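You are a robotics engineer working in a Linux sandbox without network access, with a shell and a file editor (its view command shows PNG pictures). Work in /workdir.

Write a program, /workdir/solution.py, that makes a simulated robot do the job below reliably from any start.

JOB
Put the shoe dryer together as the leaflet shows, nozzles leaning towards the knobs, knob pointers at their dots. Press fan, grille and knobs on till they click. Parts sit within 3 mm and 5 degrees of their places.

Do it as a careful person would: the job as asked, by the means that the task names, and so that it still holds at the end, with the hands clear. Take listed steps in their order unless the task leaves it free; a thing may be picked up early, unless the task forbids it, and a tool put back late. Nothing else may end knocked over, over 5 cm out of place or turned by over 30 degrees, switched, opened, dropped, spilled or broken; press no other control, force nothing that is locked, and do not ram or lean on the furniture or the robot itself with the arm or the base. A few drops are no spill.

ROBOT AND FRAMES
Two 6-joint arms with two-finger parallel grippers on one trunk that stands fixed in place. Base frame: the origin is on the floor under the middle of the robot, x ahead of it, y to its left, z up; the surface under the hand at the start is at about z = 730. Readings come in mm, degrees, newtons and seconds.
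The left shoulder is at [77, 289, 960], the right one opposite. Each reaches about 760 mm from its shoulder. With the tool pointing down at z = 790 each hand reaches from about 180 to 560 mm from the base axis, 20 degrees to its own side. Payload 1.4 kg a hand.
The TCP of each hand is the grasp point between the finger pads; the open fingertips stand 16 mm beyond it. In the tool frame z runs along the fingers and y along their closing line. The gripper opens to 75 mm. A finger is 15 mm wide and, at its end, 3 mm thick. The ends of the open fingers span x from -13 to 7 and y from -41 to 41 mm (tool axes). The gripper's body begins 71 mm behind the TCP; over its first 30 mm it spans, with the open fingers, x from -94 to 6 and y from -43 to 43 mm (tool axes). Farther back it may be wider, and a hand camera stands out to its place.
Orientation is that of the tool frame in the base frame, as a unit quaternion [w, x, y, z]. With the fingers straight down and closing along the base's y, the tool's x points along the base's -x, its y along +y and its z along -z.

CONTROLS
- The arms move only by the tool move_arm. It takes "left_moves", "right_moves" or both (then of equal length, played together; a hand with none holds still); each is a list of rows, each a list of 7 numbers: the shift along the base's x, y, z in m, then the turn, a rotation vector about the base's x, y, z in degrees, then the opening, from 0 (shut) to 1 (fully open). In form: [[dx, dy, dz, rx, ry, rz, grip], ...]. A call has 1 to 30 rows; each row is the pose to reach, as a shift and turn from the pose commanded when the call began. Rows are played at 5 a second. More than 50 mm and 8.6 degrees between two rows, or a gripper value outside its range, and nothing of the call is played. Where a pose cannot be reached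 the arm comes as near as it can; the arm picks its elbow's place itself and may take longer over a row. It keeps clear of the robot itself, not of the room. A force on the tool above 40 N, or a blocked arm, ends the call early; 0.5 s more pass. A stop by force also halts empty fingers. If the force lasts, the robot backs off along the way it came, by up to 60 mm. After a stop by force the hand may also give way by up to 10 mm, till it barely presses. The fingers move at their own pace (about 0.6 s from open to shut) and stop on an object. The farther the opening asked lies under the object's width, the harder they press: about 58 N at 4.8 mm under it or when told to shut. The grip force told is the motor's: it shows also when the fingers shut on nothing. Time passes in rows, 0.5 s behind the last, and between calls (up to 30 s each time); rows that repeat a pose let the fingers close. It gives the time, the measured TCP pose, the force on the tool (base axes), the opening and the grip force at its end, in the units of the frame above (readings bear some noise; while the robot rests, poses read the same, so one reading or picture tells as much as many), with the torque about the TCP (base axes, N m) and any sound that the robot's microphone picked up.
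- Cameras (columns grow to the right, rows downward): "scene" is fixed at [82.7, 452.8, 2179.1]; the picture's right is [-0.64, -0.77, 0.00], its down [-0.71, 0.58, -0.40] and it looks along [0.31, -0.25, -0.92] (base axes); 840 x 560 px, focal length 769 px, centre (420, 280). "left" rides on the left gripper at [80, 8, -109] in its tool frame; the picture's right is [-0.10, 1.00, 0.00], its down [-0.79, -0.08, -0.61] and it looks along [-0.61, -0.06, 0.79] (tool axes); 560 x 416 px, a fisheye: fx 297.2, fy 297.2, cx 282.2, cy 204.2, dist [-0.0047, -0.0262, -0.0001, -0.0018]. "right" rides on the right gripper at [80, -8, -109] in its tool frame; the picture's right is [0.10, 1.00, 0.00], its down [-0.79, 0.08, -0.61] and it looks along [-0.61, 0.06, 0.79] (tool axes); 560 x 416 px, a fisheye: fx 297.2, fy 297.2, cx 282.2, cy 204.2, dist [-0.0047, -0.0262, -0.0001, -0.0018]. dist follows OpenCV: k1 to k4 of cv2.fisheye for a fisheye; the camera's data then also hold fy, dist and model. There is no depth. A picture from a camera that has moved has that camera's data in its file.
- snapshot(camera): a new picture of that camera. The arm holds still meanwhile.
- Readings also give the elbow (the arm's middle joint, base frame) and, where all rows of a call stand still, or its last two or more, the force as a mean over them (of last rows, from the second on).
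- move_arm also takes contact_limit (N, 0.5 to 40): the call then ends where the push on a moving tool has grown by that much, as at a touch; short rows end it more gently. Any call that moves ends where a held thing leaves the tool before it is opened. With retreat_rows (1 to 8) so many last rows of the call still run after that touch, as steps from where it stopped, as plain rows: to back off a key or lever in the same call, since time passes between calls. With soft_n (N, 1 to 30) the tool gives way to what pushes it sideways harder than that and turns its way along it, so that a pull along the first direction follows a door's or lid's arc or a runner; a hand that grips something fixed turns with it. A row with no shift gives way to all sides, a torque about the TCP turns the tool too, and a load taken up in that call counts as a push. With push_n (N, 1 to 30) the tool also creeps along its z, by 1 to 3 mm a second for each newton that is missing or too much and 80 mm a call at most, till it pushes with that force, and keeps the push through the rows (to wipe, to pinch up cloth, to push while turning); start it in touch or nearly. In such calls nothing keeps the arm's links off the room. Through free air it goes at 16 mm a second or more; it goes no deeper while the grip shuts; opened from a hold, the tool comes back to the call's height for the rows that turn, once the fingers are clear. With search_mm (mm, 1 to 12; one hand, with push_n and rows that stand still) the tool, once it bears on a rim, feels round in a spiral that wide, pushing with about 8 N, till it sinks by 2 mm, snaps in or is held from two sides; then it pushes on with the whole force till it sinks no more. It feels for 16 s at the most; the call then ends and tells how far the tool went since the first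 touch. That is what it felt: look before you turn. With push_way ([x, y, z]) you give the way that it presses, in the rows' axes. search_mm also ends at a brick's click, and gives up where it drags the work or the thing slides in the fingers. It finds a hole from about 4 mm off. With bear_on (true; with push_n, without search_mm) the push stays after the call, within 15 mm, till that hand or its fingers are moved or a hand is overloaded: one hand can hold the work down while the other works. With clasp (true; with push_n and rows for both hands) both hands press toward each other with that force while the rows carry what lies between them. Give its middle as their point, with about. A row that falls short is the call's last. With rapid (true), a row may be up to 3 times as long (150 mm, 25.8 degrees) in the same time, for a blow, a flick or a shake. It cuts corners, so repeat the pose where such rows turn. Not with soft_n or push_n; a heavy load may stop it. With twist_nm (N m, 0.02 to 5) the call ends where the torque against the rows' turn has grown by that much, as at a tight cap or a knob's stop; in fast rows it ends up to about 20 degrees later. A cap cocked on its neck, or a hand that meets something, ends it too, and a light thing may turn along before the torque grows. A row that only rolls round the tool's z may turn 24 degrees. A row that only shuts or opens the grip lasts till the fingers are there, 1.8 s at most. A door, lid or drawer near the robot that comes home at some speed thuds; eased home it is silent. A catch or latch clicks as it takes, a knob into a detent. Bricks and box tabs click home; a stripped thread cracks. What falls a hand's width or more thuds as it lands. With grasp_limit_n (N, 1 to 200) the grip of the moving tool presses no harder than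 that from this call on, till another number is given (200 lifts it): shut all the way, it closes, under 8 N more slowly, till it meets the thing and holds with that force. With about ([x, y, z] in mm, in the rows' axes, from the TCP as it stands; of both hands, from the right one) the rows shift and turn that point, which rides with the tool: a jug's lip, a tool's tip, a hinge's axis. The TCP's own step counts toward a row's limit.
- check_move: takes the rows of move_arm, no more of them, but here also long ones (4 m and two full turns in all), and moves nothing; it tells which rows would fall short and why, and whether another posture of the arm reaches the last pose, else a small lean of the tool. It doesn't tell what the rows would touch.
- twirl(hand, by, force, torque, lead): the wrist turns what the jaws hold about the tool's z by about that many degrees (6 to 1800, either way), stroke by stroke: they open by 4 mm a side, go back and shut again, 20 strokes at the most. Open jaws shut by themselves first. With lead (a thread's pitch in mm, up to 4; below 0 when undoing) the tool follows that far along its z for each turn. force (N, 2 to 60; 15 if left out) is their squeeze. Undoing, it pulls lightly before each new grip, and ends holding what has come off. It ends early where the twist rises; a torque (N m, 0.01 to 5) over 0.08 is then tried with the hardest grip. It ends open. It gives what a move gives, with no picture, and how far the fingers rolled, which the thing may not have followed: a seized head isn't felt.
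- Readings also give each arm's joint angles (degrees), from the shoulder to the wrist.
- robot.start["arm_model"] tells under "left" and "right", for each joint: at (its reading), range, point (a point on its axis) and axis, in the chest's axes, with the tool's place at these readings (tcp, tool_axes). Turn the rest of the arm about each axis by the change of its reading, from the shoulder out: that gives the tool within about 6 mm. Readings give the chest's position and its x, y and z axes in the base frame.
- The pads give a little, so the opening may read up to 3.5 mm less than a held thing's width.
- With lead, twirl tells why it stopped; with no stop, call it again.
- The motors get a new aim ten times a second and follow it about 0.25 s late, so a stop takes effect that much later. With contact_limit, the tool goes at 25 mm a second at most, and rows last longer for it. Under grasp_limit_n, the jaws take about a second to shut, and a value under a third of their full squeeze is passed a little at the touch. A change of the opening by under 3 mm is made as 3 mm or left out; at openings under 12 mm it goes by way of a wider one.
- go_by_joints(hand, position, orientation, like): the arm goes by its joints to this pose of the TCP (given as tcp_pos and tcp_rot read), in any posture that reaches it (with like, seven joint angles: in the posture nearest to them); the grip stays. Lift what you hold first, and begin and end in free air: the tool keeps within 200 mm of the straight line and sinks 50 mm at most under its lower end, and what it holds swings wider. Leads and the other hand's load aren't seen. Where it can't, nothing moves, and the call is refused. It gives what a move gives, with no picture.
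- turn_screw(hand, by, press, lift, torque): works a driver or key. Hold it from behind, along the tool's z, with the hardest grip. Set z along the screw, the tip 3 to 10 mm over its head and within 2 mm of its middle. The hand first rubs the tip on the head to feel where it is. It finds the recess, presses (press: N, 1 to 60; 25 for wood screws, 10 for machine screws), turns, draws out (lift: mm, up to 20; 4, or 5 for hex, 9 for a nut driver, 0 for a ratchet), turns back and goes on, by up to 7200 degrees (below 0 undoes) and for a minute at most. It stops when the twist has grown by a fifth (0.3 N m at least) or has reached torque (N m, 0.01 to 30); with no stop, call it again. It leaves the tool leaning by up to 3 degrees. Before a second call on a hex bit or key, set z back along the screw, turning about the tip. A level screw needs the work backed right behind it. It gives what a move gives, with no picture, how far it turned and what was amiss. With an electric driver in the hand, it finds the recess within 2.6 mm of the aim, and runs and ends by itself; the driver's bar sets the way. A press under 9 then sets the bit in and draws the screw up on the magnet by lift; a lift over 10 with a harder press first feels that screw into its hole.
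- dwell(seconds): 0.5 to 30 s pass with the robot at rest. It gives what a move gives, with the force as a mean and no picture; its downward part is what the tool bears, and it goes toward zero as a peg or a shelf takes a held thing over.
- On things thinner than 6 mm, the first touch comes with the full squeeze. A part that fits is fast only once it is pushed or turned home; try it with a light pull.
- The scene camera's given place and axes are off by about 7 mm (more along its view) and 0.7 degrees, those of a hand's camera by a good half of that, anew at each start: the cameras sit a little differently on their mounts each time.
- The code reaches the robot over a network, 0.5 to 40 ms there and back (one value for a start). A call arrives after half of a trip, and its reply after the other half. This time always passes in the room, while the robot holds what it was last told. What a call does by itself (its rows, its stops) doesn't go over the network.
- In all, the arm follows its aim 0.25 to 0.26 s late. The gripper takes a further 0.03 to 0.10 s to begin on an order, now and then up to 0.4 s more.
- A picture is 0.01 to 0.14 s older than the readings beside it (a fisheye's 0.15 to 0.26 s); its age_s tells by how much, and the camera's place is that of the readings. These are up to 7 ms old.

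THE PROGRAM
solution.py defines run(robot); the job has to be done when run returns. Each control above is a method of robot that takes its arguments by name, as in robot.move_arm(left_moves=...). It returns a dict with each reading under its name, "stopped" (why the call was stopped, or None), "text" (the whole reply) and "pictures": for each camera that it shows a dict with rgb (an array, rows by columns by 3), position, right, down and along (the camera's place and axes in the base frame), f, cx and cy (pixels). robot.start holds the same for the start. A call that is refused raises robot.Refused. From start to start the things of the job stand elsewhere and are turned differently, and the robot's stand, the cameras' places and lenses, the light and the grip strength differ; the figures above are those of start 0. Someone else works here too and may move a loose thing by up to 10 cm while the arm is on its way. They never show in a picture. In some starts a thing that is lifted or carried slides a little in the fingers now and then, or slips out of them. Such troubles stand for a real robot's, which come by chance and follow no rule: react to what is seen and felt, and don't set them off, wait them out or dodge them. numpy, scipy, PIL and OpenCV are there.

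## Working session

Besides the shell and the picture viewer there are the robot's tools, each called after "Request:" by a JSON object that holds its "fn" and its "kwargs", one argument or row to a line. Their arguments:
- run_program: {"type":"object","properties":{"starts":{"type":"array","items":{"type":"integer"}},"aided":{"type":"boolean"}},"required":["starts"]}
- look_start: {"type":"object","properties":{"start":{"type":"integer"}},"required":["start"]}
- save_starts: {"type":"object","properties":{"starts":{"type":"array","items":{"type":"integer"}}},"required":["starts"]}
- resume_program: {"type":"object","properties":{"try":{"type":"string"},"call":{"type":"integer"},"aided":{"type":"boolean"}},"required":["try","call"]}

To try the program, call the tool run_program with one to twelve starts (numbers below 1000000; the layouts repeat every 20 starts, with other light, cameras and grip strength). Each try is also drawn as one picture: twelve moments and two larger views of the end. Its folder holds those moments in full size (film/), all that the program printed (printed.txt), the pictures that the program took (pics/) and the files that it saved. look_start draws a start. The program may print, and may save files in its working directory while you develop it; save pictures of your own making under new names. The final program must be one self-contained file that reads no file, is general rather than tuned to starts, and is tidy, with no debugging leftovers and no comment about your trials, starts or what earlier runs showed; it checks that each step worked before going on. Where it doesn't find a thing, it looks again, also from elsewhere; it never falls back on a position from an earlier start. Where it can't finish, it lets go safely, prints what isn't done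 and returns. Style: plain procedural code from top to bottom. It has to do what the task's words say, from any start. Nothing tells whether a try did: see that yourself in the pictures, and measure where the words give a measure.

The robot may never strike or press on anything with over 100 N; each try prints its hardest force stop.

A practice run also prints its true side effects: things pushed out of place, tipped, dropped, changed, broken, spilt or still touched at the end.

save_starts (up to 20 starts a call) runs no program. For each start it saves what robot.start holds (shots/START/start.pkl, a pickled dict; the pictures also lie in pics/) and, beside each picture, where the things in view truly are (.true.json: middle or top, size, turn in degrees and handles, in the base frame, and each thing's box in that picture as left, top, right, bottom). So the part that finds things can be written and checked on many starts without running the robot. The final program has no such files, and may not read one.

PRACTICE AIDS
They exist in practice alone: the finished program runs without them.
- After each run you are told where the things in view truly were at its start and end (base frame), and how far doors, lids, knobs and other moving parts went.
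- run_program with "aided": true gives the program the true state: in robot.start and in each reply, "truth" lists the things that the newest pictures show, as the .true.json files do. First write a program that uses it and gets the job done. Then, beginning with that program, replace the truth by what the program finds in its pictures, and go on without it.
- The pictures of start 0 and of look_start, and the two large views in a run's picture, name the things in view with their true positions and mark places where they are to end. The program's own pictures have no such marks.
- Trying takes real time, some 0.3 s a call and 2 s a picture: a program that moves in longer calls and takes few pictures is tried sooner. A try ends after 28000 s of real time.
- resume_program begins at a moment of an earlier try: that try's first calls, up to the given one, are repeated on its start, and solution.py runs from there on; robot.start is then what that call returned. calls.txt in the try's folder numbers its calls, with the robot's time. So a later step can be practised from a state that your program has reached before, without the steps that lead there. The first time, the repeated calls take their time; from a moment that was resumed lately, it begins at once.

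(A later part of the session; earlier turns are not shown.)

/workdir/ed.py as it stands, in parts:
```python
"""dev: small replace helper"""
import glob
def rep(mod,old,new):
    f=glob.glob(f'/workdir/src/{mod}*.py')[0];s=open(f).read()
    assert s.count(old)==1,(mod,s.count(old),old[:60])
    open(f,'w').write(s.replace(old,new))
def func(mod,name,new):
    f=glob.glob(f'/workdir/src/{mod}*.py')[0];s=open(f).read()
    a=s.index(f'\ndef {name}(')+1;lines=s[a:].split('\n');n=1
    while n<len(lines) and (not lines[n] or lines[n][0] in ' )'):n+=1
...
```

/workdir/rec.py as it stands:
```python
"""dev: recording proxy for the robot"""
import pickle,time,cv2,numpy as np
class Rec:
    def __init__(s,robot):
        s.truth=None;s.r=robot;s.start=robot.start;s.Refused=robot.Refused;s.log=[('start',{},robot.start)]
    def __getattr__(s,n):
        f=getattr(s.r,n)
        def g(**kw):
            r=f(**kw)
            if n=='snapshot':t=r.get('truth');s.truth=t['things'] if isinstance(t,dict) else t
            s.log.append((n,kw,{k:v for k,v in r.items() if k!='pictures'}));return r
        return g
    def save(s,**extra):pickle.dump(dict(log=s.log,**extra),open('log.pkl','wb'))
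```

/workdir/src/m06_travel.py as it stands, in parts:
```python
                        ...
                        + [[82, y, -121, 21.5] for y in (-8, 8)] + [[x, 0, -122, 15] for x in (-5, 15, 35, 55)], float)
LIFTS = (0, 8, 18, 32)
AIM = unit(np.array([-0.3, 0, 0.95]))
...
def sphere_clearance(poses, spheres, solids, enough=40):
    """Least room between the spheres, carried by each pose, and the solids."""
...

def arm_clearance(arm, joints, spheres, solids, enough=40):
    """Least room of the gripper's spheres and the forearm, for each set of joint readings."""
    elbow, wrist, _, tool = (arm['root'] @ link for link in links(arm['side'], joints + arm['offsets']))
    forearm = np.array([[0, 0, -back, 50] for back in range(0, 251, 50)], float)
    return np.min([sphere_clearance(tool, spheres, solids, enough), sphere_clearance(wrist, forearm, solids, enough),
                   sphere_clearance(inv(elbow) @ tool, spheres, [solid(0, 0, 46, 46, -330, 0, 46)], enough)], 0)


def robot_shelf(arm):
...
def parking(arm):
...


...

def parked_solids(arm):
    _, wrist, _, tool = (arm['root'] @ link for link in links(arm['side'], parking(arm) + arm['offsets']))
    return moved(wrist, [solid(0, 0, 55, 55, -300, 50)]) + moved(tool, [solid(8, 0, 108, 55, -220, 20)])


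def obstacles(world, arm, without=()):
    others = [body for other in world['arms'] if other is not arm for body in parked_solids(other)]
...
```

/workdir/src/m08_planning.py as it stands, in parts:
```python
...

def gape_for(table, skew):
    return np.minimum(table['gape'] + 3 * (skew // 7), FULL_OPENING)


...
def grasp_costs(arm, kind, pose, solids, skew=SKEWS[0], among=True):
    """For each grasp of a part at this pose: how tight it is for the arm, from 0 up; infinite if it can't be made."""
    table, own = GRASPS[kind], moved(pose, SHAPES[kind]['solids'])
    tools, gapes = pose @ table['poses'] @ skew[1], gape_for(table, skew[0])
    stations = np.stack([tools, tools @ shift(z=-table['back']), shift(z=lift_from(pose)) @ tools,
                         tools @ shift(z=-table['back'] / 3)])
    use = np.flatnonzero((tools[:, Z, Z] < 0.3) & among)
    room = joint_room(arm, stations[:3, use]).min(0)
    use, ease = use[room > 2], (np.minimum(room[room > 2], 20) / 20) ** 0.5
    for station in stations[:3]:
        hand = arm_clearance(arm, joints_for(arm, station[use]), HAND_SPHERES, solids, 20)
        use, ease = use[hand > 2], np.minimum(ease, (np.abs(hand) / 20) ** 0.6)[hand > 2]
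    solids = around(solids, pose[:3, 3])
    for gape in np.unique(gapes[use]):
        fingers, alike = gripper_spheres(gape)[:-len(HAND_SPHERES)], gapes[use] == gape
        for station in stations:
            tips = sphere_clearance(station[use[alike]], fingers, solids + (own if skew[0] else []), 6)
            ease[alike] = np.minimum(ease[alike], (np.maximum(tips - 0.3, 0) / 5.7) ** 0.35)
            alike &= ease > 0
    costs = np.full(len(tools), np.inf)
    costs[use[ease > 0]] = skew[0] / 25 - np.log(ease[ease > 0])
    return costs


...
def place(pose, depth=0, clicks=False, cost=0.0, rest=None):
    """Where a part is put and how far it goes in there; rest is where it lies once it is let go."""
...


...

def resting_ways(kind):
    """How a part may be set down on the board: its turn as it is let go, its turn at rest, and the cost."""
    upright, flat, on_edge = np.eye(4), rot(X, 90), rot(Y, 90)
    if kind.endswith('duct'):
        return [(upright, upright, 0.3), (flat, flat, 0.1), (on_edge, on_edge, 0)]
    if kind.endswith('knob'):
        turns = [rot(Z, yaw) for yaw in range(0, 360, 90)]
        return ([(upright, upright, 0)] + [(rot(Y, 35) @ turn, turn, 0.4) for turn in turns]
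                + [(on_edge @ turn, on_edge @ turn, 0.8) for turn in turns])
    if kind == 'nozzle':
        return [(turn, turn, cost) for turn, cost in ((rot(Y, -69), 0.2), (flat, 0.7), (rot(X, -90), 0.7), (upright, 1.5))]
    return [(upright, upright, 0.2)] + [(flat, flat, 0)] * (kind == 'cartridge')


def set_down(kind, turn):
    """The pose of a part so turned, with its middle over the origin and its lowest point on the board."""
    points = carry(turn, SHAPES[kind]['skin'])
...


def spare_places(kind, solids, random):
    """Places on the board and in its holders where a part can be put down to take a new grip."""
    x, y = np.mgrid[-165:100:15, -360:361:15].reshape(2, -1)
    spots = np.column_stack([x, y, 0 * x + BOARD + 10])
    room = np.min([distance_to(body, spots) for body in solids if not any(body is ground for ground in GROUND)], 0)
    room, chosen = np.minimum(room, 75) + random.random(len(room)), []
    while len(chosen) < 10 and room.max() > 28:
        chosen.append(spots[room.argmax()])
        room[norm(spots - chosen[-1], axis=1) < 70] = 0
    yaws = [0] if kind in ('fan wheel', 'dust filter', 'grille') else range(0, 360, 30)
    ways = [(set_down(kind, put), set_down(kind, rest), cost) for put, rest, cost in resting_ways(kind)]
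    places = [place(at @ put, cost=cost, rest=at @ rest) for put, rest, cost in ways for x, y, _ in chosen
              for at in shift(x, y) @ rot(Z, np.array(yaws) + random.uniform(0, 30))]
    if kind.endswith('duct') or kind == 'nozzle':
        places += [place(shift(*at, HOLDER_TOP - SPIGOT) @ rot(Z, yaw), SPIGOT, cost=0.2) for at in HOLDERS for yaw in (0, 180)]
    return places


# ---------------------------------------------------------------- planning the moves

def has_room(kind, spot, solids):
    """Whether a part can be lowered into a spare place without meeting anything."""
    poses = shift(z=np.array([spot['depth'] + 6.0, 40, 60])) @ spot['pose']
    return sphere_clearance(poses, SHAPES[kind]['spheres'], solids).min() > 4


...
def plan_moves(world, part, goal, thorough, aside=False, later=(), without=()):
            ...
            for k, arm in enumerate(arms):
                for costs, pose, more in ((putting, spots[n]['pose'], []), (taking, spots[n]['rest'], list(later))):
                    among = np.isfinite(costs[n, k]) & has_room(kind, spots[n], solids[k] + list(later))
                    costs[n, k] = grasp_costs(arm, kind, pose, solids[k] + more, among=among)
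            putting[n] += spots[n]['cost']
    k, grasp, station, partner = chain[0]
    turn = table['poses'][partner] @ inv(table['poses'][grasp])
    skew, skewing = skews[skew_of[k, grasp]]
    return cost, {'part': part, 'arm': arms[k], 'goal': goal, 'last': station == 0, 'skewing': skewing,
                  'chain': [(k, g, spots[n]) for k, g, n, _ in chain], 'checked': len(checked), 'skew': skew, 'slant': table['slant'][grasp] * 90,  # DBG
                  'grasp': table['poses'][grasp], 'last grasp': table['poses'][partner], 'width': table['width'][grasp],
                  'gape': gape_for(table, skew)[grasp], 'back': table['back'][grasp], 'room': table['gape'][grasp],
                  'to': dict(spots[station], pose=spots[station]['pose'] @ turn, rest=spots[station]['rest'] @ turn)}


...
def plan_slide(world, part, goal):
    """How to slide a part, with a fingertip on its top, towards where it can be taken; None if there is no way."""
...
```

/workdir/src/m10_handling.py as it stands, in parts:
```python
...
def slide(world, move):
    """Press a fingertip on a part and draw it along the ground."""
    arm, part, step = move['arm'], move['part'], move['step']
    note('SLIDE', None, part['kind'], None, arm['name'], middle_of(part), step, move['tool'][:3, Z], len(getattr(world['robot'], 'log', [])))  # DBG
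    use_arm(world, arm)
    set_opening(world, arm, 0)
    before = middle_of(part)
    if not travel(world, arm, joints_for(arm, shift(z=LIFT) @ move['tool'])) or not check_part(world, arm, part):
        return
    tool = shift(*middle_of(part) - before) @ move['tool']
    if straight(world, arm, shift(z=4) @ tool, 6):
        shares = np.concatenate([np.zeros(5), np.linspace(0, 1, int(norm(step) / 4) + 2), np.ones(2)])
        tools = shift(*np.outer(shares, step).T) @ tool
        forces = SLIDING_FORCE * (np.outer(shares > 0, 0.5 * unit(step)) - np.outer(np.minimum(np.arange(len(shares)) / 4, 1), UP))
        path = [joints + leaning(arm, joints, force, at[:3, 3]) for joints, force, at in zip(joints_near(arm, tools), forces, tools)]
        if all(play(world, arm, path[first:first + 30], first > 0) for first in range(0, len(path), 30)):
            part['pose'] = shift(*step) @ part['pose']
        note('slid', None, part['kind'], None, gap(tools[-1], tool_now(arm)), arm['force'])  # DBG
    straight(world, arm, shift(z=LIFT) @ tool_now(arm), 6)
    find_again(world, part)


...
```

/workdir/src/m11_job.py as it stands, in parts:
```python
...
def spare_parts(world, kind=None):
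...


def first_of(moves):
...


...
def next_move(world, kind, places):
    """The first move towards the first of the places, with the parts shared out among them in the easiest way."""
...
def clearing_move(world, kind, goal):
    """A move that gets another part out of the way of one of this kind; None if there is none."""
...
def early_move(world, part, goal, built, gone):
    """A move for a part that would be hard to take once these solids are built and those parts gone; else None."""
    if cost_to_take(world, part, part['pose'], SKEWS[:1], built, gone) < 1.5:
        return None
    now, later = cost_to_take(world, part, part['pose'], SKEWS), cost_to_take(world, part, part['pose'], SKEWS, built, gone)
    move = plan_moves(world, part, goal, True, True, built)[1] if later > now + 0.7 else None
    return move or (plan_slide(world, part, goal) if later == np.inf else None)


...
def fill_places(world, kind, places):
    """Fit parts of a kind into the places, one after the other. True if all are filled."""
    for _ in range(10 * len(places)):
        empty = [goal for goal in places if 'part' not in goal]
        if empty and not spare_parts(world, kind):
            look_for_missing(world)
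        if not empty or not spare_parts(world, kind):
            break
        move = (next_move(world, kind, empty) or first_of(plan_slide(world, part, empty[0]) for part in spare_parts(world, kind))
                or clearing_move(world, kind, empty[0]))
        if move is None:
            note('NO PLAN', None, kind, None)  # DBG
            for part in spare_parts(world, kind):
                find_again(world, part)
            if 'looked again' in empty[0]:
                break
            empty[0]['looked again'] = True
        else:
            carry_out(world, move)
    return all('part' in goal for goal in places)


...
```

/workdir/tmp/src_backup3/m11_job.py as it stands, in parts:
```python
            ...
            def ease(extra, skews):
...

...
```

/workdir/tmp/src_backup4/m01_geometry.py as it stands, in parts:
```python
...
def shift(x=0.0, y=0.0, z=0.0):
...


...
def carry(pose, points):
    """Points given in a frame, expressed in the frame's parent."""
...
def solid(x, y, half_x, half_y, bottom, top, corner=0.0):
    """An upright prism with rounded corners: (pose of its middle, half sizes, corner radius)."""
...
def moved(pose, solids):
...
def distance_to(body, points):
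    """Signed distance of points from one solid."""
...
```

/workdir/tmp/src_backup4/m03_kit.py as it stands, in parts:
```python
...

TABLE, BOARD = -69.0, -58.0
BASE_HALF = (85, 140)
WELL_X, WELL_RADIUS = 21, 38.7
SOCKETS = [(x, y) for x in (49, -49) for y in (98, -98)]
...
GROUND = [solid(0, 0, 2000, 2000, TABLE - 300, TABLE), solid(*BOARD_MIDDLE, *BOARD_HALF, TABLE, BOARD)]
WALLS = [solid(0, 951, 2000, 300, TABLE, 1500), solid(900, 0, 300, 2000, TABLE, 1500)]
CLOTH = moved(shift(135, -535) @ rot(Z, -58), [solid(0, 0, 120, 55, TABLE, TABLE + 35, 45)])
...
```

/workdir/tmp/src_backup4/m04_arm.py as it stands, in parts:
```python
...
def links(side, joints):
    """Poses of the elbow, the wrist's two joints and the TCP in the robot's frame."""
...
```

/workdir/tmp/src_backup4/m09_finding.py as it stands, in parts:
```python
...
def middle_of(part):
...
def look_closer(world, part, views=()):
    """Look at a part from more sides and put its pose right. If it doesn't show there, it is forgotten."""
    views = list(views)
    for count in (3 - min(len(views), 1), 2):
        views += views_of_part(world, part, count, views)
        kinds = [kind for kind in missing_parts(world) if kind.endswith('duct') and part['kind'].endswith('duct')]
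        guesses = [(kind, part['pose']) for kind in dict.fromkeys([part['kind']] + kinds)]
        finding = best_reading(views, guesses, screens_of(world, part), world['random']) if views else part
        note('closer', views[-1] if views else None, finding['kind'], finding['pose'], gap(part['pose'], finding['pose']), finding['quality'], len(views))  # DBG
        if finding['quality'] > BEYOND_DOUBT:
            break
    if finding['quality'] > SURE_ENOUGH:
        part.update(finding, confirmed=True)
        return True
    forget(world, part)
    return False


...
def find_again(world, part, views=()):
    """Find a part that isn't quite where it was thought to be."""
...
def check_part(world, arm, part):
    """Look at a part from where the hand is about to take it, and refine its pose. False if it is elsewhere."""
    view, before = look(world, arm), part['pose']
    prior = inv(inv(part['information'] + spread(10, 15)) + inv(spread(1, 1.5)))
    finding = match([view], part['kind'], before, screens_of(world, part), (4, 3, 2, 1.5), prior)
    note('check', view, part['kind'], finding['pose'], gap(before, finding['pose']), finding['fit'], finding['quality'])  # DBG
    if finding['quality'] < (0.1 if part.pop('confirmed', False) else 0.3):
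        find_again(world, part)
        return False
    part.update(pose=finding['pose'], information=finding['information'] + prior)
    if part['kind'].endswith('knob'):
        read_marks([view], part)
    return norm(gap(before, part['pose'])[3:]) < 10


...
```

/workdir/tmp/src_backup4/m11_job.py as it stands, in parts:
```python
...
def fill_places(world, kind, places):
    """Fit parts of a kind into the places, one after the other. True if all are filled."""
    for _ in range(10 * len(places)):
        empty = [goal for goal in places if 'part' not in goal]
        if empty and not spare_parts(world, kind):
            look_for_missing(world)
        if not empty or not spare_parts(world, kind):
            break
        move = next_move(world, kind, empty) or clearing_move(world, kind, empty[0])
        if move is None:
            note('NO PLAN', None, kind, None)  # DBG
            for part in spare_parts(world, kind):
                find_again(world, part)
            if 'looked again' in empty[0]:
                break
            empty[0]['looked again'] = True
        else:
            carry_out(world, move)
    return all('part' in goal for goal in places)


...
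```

```bash
cd /workdir; cat src/m04_arm.py; cat sm.py; cat t39.py
```

```text
# ---------------------------------------------------------------- the arms

SIDES = {'left': 1, 'right': -1}
JOINT_LOW = np.array([-148, -88, 34, -88, -88, -118.0])
JOINT_HIGH = np.array([148, 118, 175, 88, 88, 118.0])
COLUMN = (60, 300, 960)
SHOULDER, UPPER_ARM, FOREARM, ELBOW_BEND, WRIST = 20, 264, 252.24, 13.76, 74
TCP = np.array([44, 0, 166.3])
FULL_OPENING = 75
DOWN = rot(Y, 180)
CALIBRATION_SPREAD = np.array([200, 200, 10, 0.5, 0.5, 3] + [3.0] * 6 + [4.0] * 3 + [0.35] * 3)
FINGER_ERROR = np.array([0.45, 0.25, 1.0])
MODEL_ERROR = inv(spread(0.6, 0.13))
STIFFNESS = np.radians([80, 80, 80, 10, 10, 10])
SLACK = np.array([0.2, 0.45, 0.5, 0.4, 0.2, 0.3])


def links(side, joints):
    """Poses of the elbow, the wrist's two joints and the TCP in the robot's frame."""
    a = np.moveaxis(np.asarray(joints, float), -1, 0)
    elbow = (shift(COLUMN[X], side * COLUMN[Y], COLUMN[Z]) @ rot(Z, a[0]) @ shift(x=SHOULDER)
             @ rot(Y, a[1]) @ shift(z=UPPER_ARM))
    wrist = elbow @ rot(Y, a[2] - ELBOW_BEND) @ shift(z=FOREARM)
    hand = wrist @ rot(Y, a[3] + ELBOW_BEND) @ shift(z=WRIST)
    return elbow, wrist, hand, hand @ rot(X, a[4]) @ rot(Z, a[5]) @ shift(*TCP)


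def tool_pose(arm, joints):
    """Where the tool truly is in the kit frame when the joints read so."""
    return arm['root'] @ links(arm['side'], joints + arm['offsets'])[-1]


def solve_joints(side, poses):
    """Joint angles for tool poses in the robot's frame; NaN where the arm is too short."""
    hand = poses[..., :3, 3] - poses[..., :3, :3] @ TCP - np.multiply(COLUMN, [1, side, 1])
    yaw = np.degrees(np.arctan2(hand[..., Y], hand[..., X]))
    local = rot(Z, -yaw) @ poses
    pitch = np.arctan2(local[..., X, Z], local[..., Z, Z]) % (2 * np.pi)
    swing = -np.degrees(np.arcsin(np.clip(local[..., Y, Z], -1, 1)))
    roll = np.degrees(np.arctan2(local[..., Y, X], local[..., Y, Y]))
    out = np.hypot(hand[..., X], hand[..., Y]) - SHOULDER - WRIST * np.sin(pitch)
    up = hand[..., Z] - WRIST * np.cos(pitch)
    cosine = (out ** 2 + up ** 2 - UPPER_ARM ** 2 - FOREARM ** 2) / (2 * UPPER_ARM * FOREARM)
    bend = np.arccos(np.where(np.abs(cosine) < 1, cosine, np.nan))
    lift = np.degrees(np.arctan2(out, up) - np.arctan2(FOREARM * np.sin(bend), UPPER_ARM + FOREARM * np.cos(bend)))
    elbow = np.degrees(bend) + ELBOW_BEND
    return np.stack([yaw, lift, elbow, np.degrees(pitch) - lift - elbow, swing, roll], -1)


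def joints_for(arm, poses):
    """The joint readings that put the tool at these kit-frame poses."""
    return solve_joints(arm['side'], inv(arm['root']) @ poses) - arm['offsets']


def joint_room(arm, poses):
    """Degrees left to the nearest limit, for the joints as read and as they truly stand; -99 out of reach."""
    both = np.stack([joints_for(arm, poses), solve_joints(arm['side'], inv(arm['stand']) @ poses)])
    return np.nan_to_num(np.minimum(both - JOINT_LOW, JOINT_HIGH - both).min((0, -1)), nan=-99)


def note_readings(world, reply):
    """Keep the readings; the joint angles are worked out from the tool's pose, which is read more finely."""
    for arm in world['arms']:
        hand, side = arm['name'], arm['side']
        q = reply[hand + '_joint angles']
        w, x, y, z = reply[hand + '_tcp_rot']
        coarse = np.array([-side * q[0], q[1], q[3], q[4], -side * (q[5] - 90), -side * q[6]])
        fine = solve_joints(side, frame(Rotation.from_quat([x, y, z, w]).as_matrix(), reply[hand + '_tcp_pos']))
        arm['joints'] = fine if np.abs(fine - coarse).max() < 2 else coarse
        arm['width'] = reply[hand + '_gripper_width']
        arm['force'] = np.array(reply.get(hand + '_mean force', reply[hand + '_ft_force']))
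    return reply


def tool_now(arm):
    """The tool's pose, put right by what the arm's last picture showed."""
    return arm['drift'] @ tool_pose(arm, arm['joints'])


def joints_near(arm, poses):
    """As joints_for, for poses close to where the arm's last picture was taken."""
    return joints_for(arm, inv(arm['drift']) @ poses)


def camera_pose(picture):
    axes = np.transpose([picture['right'], picture['down'], picture['along']])
    return frame(Rotation.from_matrix(axes).as_matrix(), picture['position'])


def set_calibration(arm, values):
    arm['calibration'] = values
    arm['root'] = inv(nudge(arm['kit guess'], values[:6]))
    arm['offsets'] = values[6:12]
    arm['mount'] = nudge(arm['given mount'], values[12:])
    usual = np.array([-15 * arm['side'], 40, 80, 55, 0, 0])
    read = arm['root'] @ links(arm['side'], usual)[-1]
    arm['stand'] = shift(*gap(read, tool_pose(arm, usual))[:3]) @ arm['root']


def new_world(robot):
    world = {'robot': robot, 'arms': [{'name': hand, 'side': side} for hand, side in SIDES.items()], 'parts': [],
             'unseen': [], 'leaflet': [], 'heard': [], 'random': np.random.default_rng(0)}
    note_readings(world, robot.start)
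    for arm in world['arms']:
        arm['given mount'] = inv(links(arm['side'], arm['joints'])[-1]) @ camera_pose(robot.start['pictures'][arm['name']])
        arm['aim'] = arm['joints']
        arm['kit guess'] = shift(470, 0, 730 - TABLE)
        arm['opening'], arm['sightings'], arm['held'], arm['drift'] = FULL_OPENING, [], None, np.eye(4)
        arm['tcp seen'] = []
        set_calibration(arm, np.zeros(18))
    return world


def calibrate(arm):
    """Fit the arm's place, joint offsets and camera mount to the camera poses found from the kit's edges."""
    joints, seen, weights = (np.array(column) for column in zip(*arm['sightings'][-60:]))

    def misfit(values):
        set_calibration(arm, values)
        errors = np.einsum('nij,nj->ni', weights, gap(tool_pose(arm, joints) @ arm['mount'], seen))
        errors /= (1 + np.sum(errors ** 2, 1, keepdims=True) / 25) ** 0.25
        fingers = [carry(arm['mount'], point) / FINGER_ERROR for point in arm['tcp seen']]
        return np.concatenate([errors.ravel(), *fingers, values / CALIBRATION_SPREAD])

    set_calibration(arm, least_squares(misfit, arm['calibration'], x_scale=CALIBRATION_SPREAD, max_nfev=20).x)


def find_fingers(arm, views):
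    """Learn where the camera sees the TCP, from the mean of pictures taken with the gripper open."""
    view, edges = dict(views[0], pose=arm['mount']), finger_edges(arm['width'])
    image = np.log(np.mean([view['rgb'] for view in views], (0, 3)) + 10).astype(np.float32)
    for reach in (8, 5, 3, 2):
        pixels, normals, slopes = edge_geometry(view, edges[:, :3], edges[:, 3:])
        offsets = np.arange(-reach - 1.25, reach + 1.3, 0.5)
        profile = sample(image, pixels[:, None] + offsets[:, None] * normals[:, None])
        offsets = (offsets[3:] + offsets[:-3]) / 2
        found, strength = best_peak(profile[:, :-3] - profile[:, 3:], offsets, np.exp(-0.5 * (offsets / reach) ** 2))
        rows, found = np.hstack([-slopes, 0 * slopes])[strength > 0.12], found[strength > 0.12]
        step, _ = robust_step(rows, found, reach / 4, spread(3, 1), gap(view['pose'], arm['mount']))
        view['pose'] = nudge(view['pose'], step)
    note('fingers', None, arm['name'], None, gap(arm['mount'], view['pose'])[:3], int(np.sum(np.abs(found - rows @ step) < 1)))  # DBG
    if np.sum(np.abs(found - rows @ step) < 1) > len(edges) / 2:
        arm['tcp seen'] = [inv(view['pose'])[:3, 3]]
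        calibrate(arm)


def play(world, arm, joint_path, go_on=False):
    """Send the arm through these joint readings, one row each. True if nothing stopped it.

    The rows count from where the arm stands, which cancels its sag; with go_on, from where it was last sent.
    """
    if not np.isfinite(joint_path).all():
        return False
    poses = links(arm['side'], np.vstack([arm['aim'] if go_on else arm['joints'], joint_path]))[-1]
    rows = [[*(step[:3] / 1000), *step[3:], arm['opening'] / FULL_OPENING] for step in gap(poses[0], poses[1:])]
    try:
        reply = note_readings(world, world['robot'].move_arm(**{arm['name'] + '_moves': np.round(rows, 6).tolist()}))
    except world['robot'].Refused as refusal:
        print('A move was refused:', refusal)
        return False
    note('STOP', None, arm['name'], None, reply['stopped'], tool_now(arm)[:3, 3], arm['force'], [l for l in reply['text'].split('\n') if 'reach' in l][:1]) if reply['stopped'] or 'out of reach' in reply['text'] else 0  # DBG
    arm['aim'] = arm['joints'] if reply['stopped'] else joint_path[-1]
    world['heard'] += re.findall('heard: (.*)', reply['text'])
    return not reply['stopped'] and 'out of reach' not in reply['text']


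def follow(world, arm, waypoints, pace=1.0):
    """Go through joint waypoints, easing in and out. True if nothing stopped the arm."""
    corners = np.vstack([arm['joints'], waypoints])
    fine = np.vstack([corners[:1]] + [np.linspace(a, b, 41)[1:] for a, b in zip(corners, corners[1:])])
    poses = links(arm['side'], fine)[-1]
    steps = gap(poses[:-1], poses[1:])
    effort = np.max([norm(steps[:, :3], axis=1) / 42, norm(steps[:, 3:], axis=1) / 7.5,
                     np.abs(np.diff(fine, axis=0)).max(1) / 9], 0)
    covered = np.concatenate([[0], np.cumsum(effort + 1e-9)]) / pace
    count = int(covered[-1] + 2)
    speeds = np.minimum(np.minimum(np.arange(count) + 1.0, np.arange(count, 0, -1.0) - 0.3), 2)
    marks = np.cumsum(speeds) / speeds.sum() * covered[-1]
    path = np.transpose([np.interp(marks, covered, fine[:, k]) for k in range(6)])
    path = np.vstack([path, path[-1], path[-1]])
    return all(play(world, arm, path[first:first + 30], first > 0) for first in range(0, len(path), 30))


def settle(world, arm, pose, way=UP, within=0.5):
    """Bring the tool to rest at the pose from the side of way, so that each joint's friction acts alike each time."""
    goal = joints_near(arm, pose)
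    back = joints_near(arm, shift(*(6 * way)) @ pose) - goal
    back = np.copysign(np.maximum(np.abs(back), 2.5 * SLACK), back)
    for _ in range(4):
        if not play(world, arm, goal + np.outer([1, 1, 0.5, 0.15, 0], back)):
            return False
        error = gap(tool_now(arm), pose)
        if norm(np.cross(error[:3], way)) < within and abs(error[:3] @ way) < 2 * within and norm(error[3:]) < within:
            break
    arm['aim'] = arm['joints'] - SLACK * np.sign(back)
    return True


def straight(world, arm, pose, step=10.0):
    """Move the tool along a straight line, so many mm a row. True if nothing stopped it."""
    start = tool_now(arm)
    way = gap(start, pose)
    count = min(int(max(norm(way[:3]) / step, norm(way[3:]) / 3)) + 1, 29)
    shares = np.append(np.arange(1, count + 1) / count, 1)
    return play(world, arm, joints_near(arm, np.array([nudge(start, way * share) for share in shares])))


def leaning(arm, joints, force, point):
    """How far past these joint readings the arm is to be sent to put a force (N) on a kit-frame point."""
    tool = tool_pose(arm, joints)
    speeds = carry(tool_pose(arm, joints + 0.01 * np.eye(6)) @ inv(tool), [point])[:, 0] - point
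    return speeds @ force / 1000 / np.radians(0.01) / STIFFNESS


def set_opening(world, arm, opening):
    arm['opening'] = float(np.clip(opening, 0, FULL_OPENING))
    return play(world, arm, [arm['aim']] * 2, True)


def take_view(world, arm):
    """A picture from the arm's camera, posed by the arm's calibration."""
    picture = world['robot'].snapshot(camera=arm['name'])['pictures'][arm['name']]
    joints = solve_joints(arm['side'], camera_pose(picture) @ inv(arm['given mount']))
    joints = joints if np.abs(joints - arm['joints']).max() < 2 else arm['joints']
    tool = tool_pose(arm, joints)
    view = {'rgb': cv2.GaussianBlur(picture['rgb'].astype(np.float32), (0, 0), 0.6), 'pose': tool @ arm['mount'],
            'focal': np.array([picture['f'], picture['fy']]), 'centre': np.array([picture['cx'], picture['cy']]),
            'dist': picture['dist'], 'joints': joints}
    view['open'] = open_area(view, tool, arm['width'])
    return view


def anchor(arm, view, reaches, screens):
    """Fit the view to the kit's edges and, if they match, learn from it. True if they did."""
    expected = view['pose']
    information, matched, share = fit_camera(view, reaches, screens)
    if matched < 40 or share < 0.4:
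        view['pose'] = expected
        return False
    weights = np.linalg.cholesky(inv(inv(information + spread(15, 4)) + MODEL_ERROR)).T
    arm['sightings'].append((view['joints'], view['pose'], weights))
    calibrate(arm)
    expected = tool_pose(arm, view['joints']) @ arm['mount']
    step = np.linalg.solve(information + inv(MODEL_ERROR), information @ gap(expected, view['pose']))
    view['pose'] = nudge(expected, step)
    return True


"""sm.py run... : one line per move with anomalies only"""
import sys,re,glob
import numpy as np
def vec(s):return np.array(list(map(float,s.split())))
for run in [r for a in sys.argv[1:] if a[0]!='-' for r in sorted(glob.glob(f'runs/{a}*'))]:
    print('==',run);cur='';bad=False;n=0;ok=[]
    def flush():
        global cur,bad
        if cur:
            if bad or '-a' in sys.argv:print(cur)
            else:ok.append(cur.split(' ')[0])
        cur='';bad=False
    for l in open(run+'/notes.txt'):
        l=l.rstrip();w=l.split();t=w[0];idx=(re.findall(r'#\d+$',l)+[''])[0];E=re.search(r'ERR\[(.*?)\] tilt (\d+)/(\d+)',l)
        e=np.linalg.norm(vec(E[1])) if E else 0;dt=abs(int(E[2])-int(E[3])) if E else 0
        if t!='stroke' and t!='press' and n:cur+=f' s{n}';bad|=n>9;n=0
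        if t=='MOVE':
            flush();m=re.match(r'MOVE (.*?) (left|right) \[(.*?)\] (\S+) to \[(.*?)\] (\S+) skew (\S+) slant (\S+) (\d+) (\d+)',l)
            cur=f"{m[1][:2]}{'>' if m[9]!='1' else ''} {m[2][0]} @{m[10]} {vec(m[3]).round().astype(int).tolist()} z{float(m[4]):.1f} sk{float(m[7]):.0f} sl{float(m[8]):.0f}:".replace(', ',',')
        elif t=='SLIDE':flush();cur=l;bad=True
        elif t=='stroke':n+=1
        elif t in('MISSED','NOT','LOST','NO','correct'):cur+=' '+(t if t!='NOT' else 'NOTPUT');bad=True
        elif t=='STOP':cur+=' STOP('+('blocked' if 'blocked' in l else 'reach' if 'reach' in l else 'force' if 'force' in l else l[10:70])+')';bad=True
        elif t=='shut':
            m=re.search(r' ([\d.]+) ([\d.]+) \[.*?\] \[(.*?)\]',l);d=float(m[1])-float(m[2]);f=np.linalg.norm(vec(m[3]))
            if not -3<d<2.5 or f>9:cur+=f' shut{float(m[1]):.0f}/{float(m[2]):.0f},{f:.0f}N';bad=True
        elif t in('check','closer','load','seat'):
            q=float(re.search(r'\] (?:-?[\d.]+ )?(-?[\d.]+) ',l+' ')[1]) if t!='closer' else float(re.search(r'\] (-?[\d.]+) ',l)[1])
            odd=e>3 or dt>3 or q<{'check':.3,'closer':.6,'load':.2,'seat':.42}[t]
            if odd:cur+=f" {t}{idx}(q{q:.2f}"+(f",e{e:.0f}" if e>3 else '')+(f",t{E[2]}/{E[3]}" if dt>3 else '')+')';bad=True
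            if 'SLIPPED' in l:cur+=' slip'+idx
        elif t=='found' and cur:cur+=' found'
    flush();print('plain:',' '.join(ok))
"""kinematic dry run of the planner on saved surveys"""
from dev import *
import dev
from t22 import light_world
for s in map(int,sys.argv[1:]):
    w,d=light_world(s);w['t0']=t=time.time();out=[]
    for a in w['arms']:a['held']=None
    def co(world,m):
        if 'step' in m:return sl(world,m)
        p=m['part'];out.append(f"{p['kind'][0]}{p['kind'][1]}:{m['arm']['name'][0]}"+(f"s{m['skew']:.0f}" if m['skew'] else '')+(f"/{m['slant']:.0f}" if m['slant']>50 else '')+('' if m['last'] else '>'))
        p['pose']=m['to']['rest']
        if m['last']:p['home']=m['goal']['part']=m['to']
        else:p['detours']=p.get('detours',0)+1
    def sl(world,m):
        p=m['part'];out.append(f"SLIDE:{m['arm']['name'][0]}{fmt(m['step'][:2])}");p['pose']=shift(*m['step'])@p['pose']
    dev.slide=sl;dev.carry_out=co;dev.find_again=lambda *a:None;dev.look_for_missing=lambda *a:None
    dev.note=lambda tag,v,k,p,*r:out.append(tag.upper()) if tag in('early','NO PLAN') else None
    left=assemble(w)
    print(s,d['origin'][:2],' '.join(out),'LEFT' if left else '',[(p['kind'],middle_of(p).round(),round(tilt_of(p['pose']))) for p in spare_parts(w,left[0])] if left else '',round(time.time()-t),flush=True)
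```

```bash
cd /workdir; cp -r src tmp/src_backup5; cat > tmp/e1.py <<'EOF'
from ed import *
# 1 check_part
rep('m09',"part.update(finding, confirmed=True)","part.update(finding)")
rep('m09','''    if finding['quality'] < (0.1 if part.pop('confirmed', False) else 0.3):
        find_again(world, part)
        return False
''','''    just_found = part.pop('doubted', False)
    if finding['quality'] < 0.3:
        if not just_found:
            part['doubted'] = True
            find_again(world, part)
        return just_found
''')
# 2 resting ways
func('m08','resting_ways','''
def resting_ways(kind):
    """How a part may be set down: its turn as it is let go, its turn at rest, the cost, and how far it might get away."""
    upright, flat, on_edge = np.eye(4), rot(X, 90), rot(Y, 90)
    if kind.endswith('duct'):
        return [(upright, upright, 0.3, 110), (flat, flat, 0.1, 0), (on_edge, on_edge, 0, 0)]
    if kind.endswith('knob'):
        turns = [rot(Z, yaw) for yaw in range(0, 360, 90)]
        return ([(upright, upright, 0, 0)] + [(rot(Y, 35) @ turn, turn, 0.4, 0) for turn in turns]
                + [(on_edge @ turn, on_edge @ turn, 0.8, 110) for turn in turns])
    if kind == 'nozzle':
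        bowed = rot(Y, -69)
        return [(bowed, bowed, 0.2, 0), (flat, flat, 0.7, 0), (rot(X, -90), rot(X, -90), 0.7, 0),
                (rot(Y, -44), bowed, 1.2, 90), (rot(Y, -19), bowed, 2.2, 110)]
    return [(upright, upright, 0.2, 0)] + [(flat, flat, 0, 0)] * (kind == 'cartridge')
''')
func('m08','spare_places','''
def spare_places(kind, solids, random):
    """Places on the board and in its holders where a part can be put down to take a new grip."""
    x, y = np.mgrid[-165:100:15, -360:361:15].reshape(2, -1)
    spots = np.column_stack([x, y, 0 * x + BOARD + 10])
    room = np.min([distance_to(body, spots) for body in solids if not any(body is ground for ground in GROUND)], 0)
    room, chosen, places = np.minimum(room, 75) + random.random(len(room)), [], []
    while len(chosen) < 10 and room.max() > 28:
        chosen.append(spots[room.argmax()])
        room[norm(spots - chosen[-1], axis=1) < 70] = 0
    yaws = [0] if kind in ('fan wheel', 'dust filter', 'grille') else range(0, 360, 30)
    for put, rest, cost, stray in resting_ways(kind):
        put, rest, points = set_down(kind, put), set_down(kind, rest), SHAPES[kind]['skin']
        foot = points[carry(put, points)[:, Z] < BOARD + 0.5].mean(0)
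        put = shift(*(carry(rest, foot) - carry(put, foot))[:2]) @ put
        places += [place(at @ put, cost=cost, rest=at @ rest) for x, y, _ in chosen
                   for at in shift(max(x, TABLE_FRONT + stray), y) @ rot(Z, np.array(yaws) + random.uniform(0, 30))]
    if kind.endswith('duct') or kind == 'nozzle':
        places += [place(shift(*at, HOLDER_TOP - SPIGOT) @ rot(Z, yaw), SPIGOT, cost=0.2) for at in HOLDERS for yaw in (0, 180)]
    return places
''')
rep('m08','''    poses = shift(z=np.array([spot['depth'] + 6.0, 40, 60])) @ spot['pose']
''','''    poses = shift(z=np.array([spot['depth'] + 6.0, 40, 60])) @ spot['pose']
    poses = np.concatenate([poses, [shift(z=spot['depth'] + 6) @ spot['rest']]])
''')
rep('m03',"TABLE, BOARD = -69.0, -58.0\n","TABLE, BOARD = -69.0, -58.0\nTABLE_FRONT = -230\n")
# 3 skews
rep('m08',"    costs[use[ease > 0]] = skew[0] / 25 - np.log(ease[ease > 0])","    costs[use[ease > 0]] = skew[0] / 25 + 2 * is_risky(kind, skew[0]) - np.log(ease[ease > 0])")
rep('m08','''def gape_for(table, skew):''','''def is_risky(kind, skew):
    """Whether a part may spring out of fingers that close on it so far askew."""
    return skew > (32 if kind.endswith('duct') else 21)


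def gape_for(table, skew):''')
rep('m08',"""'last': station == 0, 'skewing': skewing,""","""'last': station == 0, 'skewing': skewing, 'skew': skew,""")
rep('m08',"""'checked': len(checked), 'skew': skew, 'slant'""","""'checked': len(checked), 'slant'""")
rep('m11','''        move = (next_move(world, kind, empty) or first_of(plan_slide(world, part, empty[0]) for part in spare_parts(world, kind))
                or clearing_move(world, kind, empty[0]))
''','''        move = next_move(world, kind, empty)
        if move is None or (is_risky(kind, move['skew']) and move['part'].get('slides', 0) < 3):
            move = (first_of(plan_slide(world, part, empty[0]) for part in spare_parts(world, kind))
                    or move or clearing_move(world, kind, empty[0]))
''')
rep('m11','''    return move or (plan_slide(world, part, goal) if later == np.inf else None)''','''    if move is not None and is_risky(part['kind'], move['skew']):
        return plan_slide(world, part, goal) or move
    return move or (plan_slide(world, part, goal) if later == np.inf else None)''')
rep('m10',"    before = middle_of(part)\n","    before, part['slides'] = middle_of(part), part.get('slides', 0) + 1\n")
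# 4 wrist motor
rep('m06',"LIFTS = (0, 8, 18, 32)","WRIST_SPHERES = np.array([[-42, 0, 0, 42], [-72, 0, 0, 42]], float)\nFOREARM_SPHERES = np.array([[0, 0, -back, 50] for back in range(0, 201, 50)] + [[0, 0, -FOREARM, 65]])\nLIFTS = (0, 8, 18, 32)")
func('m06','arm_clearance','''
def arm_clearance(arm, joints, spheres, solids, enough=40):
    """Least room of the gripper's spheres, the wrist and the forearm, for each set of joint readings."""
    elbow, wrist, hand, tool = (arm['root'] @ link for link in links(arm['side'], joints + arm['offsets']))
    bodies = ((tool, spheres, solids), (hand, WRIST_SPHERES, solids), (wrist, FOREARM_SPHERES, solids),
              (inv(elbow) @ tool, spheres, [solid(0, 0, 46, 46, -330, 0, 46)]))
    return np.min([sphere_clearance(*body, enough) for body in bodies], 0)
''')
func('m06','parked_solids','''
def parked_solids(arm):
    _, wrist, hand, tool = (arm['root'] @ link for link in links(arm['side'], parking(arm) + arm['offsets']))
    return (moved(wrist, [solid(0, 0, 55, 55, -300, 50)]) + moved(hand, [solid(-57, 0, 57, 42, -42, 42)])
            + moved(tool, [solid(8, 0, 108, 55, -220, 20)]))
''')
rep('m03',"solid(0, 951, 2000, 300, TABLE, 1500)","solid(0, 940, 2000, 300, TABLE, 1500)")
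EOF
PYTHONPATH=. python3 tmp/e1.py && (python3 t39.py 3 10 0 1 2 5 6 7 8 9 > tmp/d1.txt & python3 t39.py 12 14 4 11 13 15 16 17 18 19 > tmp/d2.txt & sleep 420; cat tmp/d1.txt tmp/d2.txt)
```

```text
12 [549. -59.] EARLY lo:rs28/75> EARLY SLIDE:l[-35.0 60.6] EARLY SLIDE:l[-6.4 36.2] EARLY SLIDE:l[-18.2 103.4] fa:r du:r gr:r ca:l/55 ca:l/50> ca:r he:r ti:r lo:l/105> lo:l/55 lo:r lo:l lo:l/90 sh:ls21/130> sh:l/130> sh:l/70 sh:r/55 no:r/72> no:l/61 no:r no:rs15/135> no:r/61 NO PLAN NO PLAN LEFT [(np.str_('nozzle'), array([ 168., -189.,  -21.]), 1)] 286
```

```bash
cd /workdir; sed -n '/^def match(/,/^def best_of/p' src/m07_seeing.py; grep -n "^def " src/m07_seeing.py; cat full_run.py
```

```text
def match(views, kind, pose, screens, reaches=(5, 4, 3, 2, 1.5), prior=spread(10, 15), expected=None):
    """Refine a guessed pose, pulled towards the expected one; gives a finding, with a quality from outline and hues."""
    shape = SHAPES[kind]
    screens = around(solids_near(screens, pose[:3, 3], 260), pose[:3, 3])
    pose, information, fit = fit_shape(views, shape, pose, reaches, screens, prior, pose if expected is None else expected)
    points = carry(pose, np.vstack([shape['inside'], shape['outside']]))
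    inside, outside = support(count_votes(views, points, screens), shape['hue']).reshape(2, -1)
    quality = fit + 0.5 * inside.mean() - 0.5 * np.maximum(outside, 0).mean()
    return {'kind': kind, 'pose': pose, 'information': information, 'fit': fit, 'quality': quality, 'pointer seen': False}


def judge(views, kind, pose, screens, reaches=(5, 4, 3, 2, 1.5)):
    """As match, with the quality lessened if the part has the wrong shade, floats or sticks in something."""
    finding, shape = match(views, kind, pose, screens, reaches), SHAPES[kind]
    points = carry(finding['pose'], shape['inside'])
    near = GROUND + solids_near(screens, points[0], 180)
    heights = [distance_to(body, points).min() for body in near]
    misplaced = max(-min(heights[:2]), 0) + min(max(min(heights) - 6, 0), 10)
    within = np.any([distance_to(body, points) < 0 for body in near if body[1][Z] != (HOLDER_TOP - BOARD) / 2], 0)
    crowded = np.mean(within & np.all([distance_to(hole, points) > 0 for hole in HOLES], 0))
    finding['quality'] -= 0.04 * misplaced + 1.5 * max(crowded - 0.25, 0) + wrong_shade(views, shape, finding['pose'])
    return finding


def best_of(findings):
13:def corners_of(body):
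18:def covered_by(view, solids):
26:def board_colours(view):
33:def label_hues(view, tint, papers):
61:def hues_at(view, points, screens):
71:def count_votes(views, points, screens):
79:def support(votes, hue):
86:def climb(score, poses, spreads, random, tries=120):
99:def find_leaflet(views, random):
123:def edge_evidence(view, shape, pose, reach, screens):
157:def fit_shape(views, shape, pose, reaches, screens, prior, expected):
171:def look_alikes(kind):
186:def showing(views, point):
193:def solids_near(solids, point, radius):
197:def wrong_shade(views, shape, pose):
206:def match(views, kind, pose, screens, reaches=(5, 4, 3, 2, 1.5), prior=spread(10, 15), expected=None):
217:def judge(views, kind, pose, screens, reaches=(5, 4, 3, 2, 1.5)):
230:def best_of(findings):
234:def pointer_turn(views, kind, pose):
260:def vents_are_low(views, pose):
275:def read_marks(views, part, trust=1.0):
286:def settled(kind, pose):
297:def best_reading(views, guesses, screens, random):
316:def search_field(field, corner, kind, seed, random):
336:def find_parts(views, wanted, region, known, random):
import sys,traceback
sys.path.insert(0,'/workdir')
import dev
from dev import *
from rec import Rec
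def run(robot):
    r=Rec(robot);made=[]
    orig=dev.new_world
    def nw(rb):
        w=orig(rb);w['t0']=time.time();made.append(w);CUR.append(w);return w
    dev.new_world=nw
    try:dev.run(r)
    except Exception:print(traceback.format_exc()[-700:])
    finally:
        save_tiles();r.save();w=made[0];print(len(r.log),'calls',round(time.time()-w['t0']),'s')
        pickle.dump({k:v for k,v in w.items() if k!='robot'},open('world.pkl','wb'))
```

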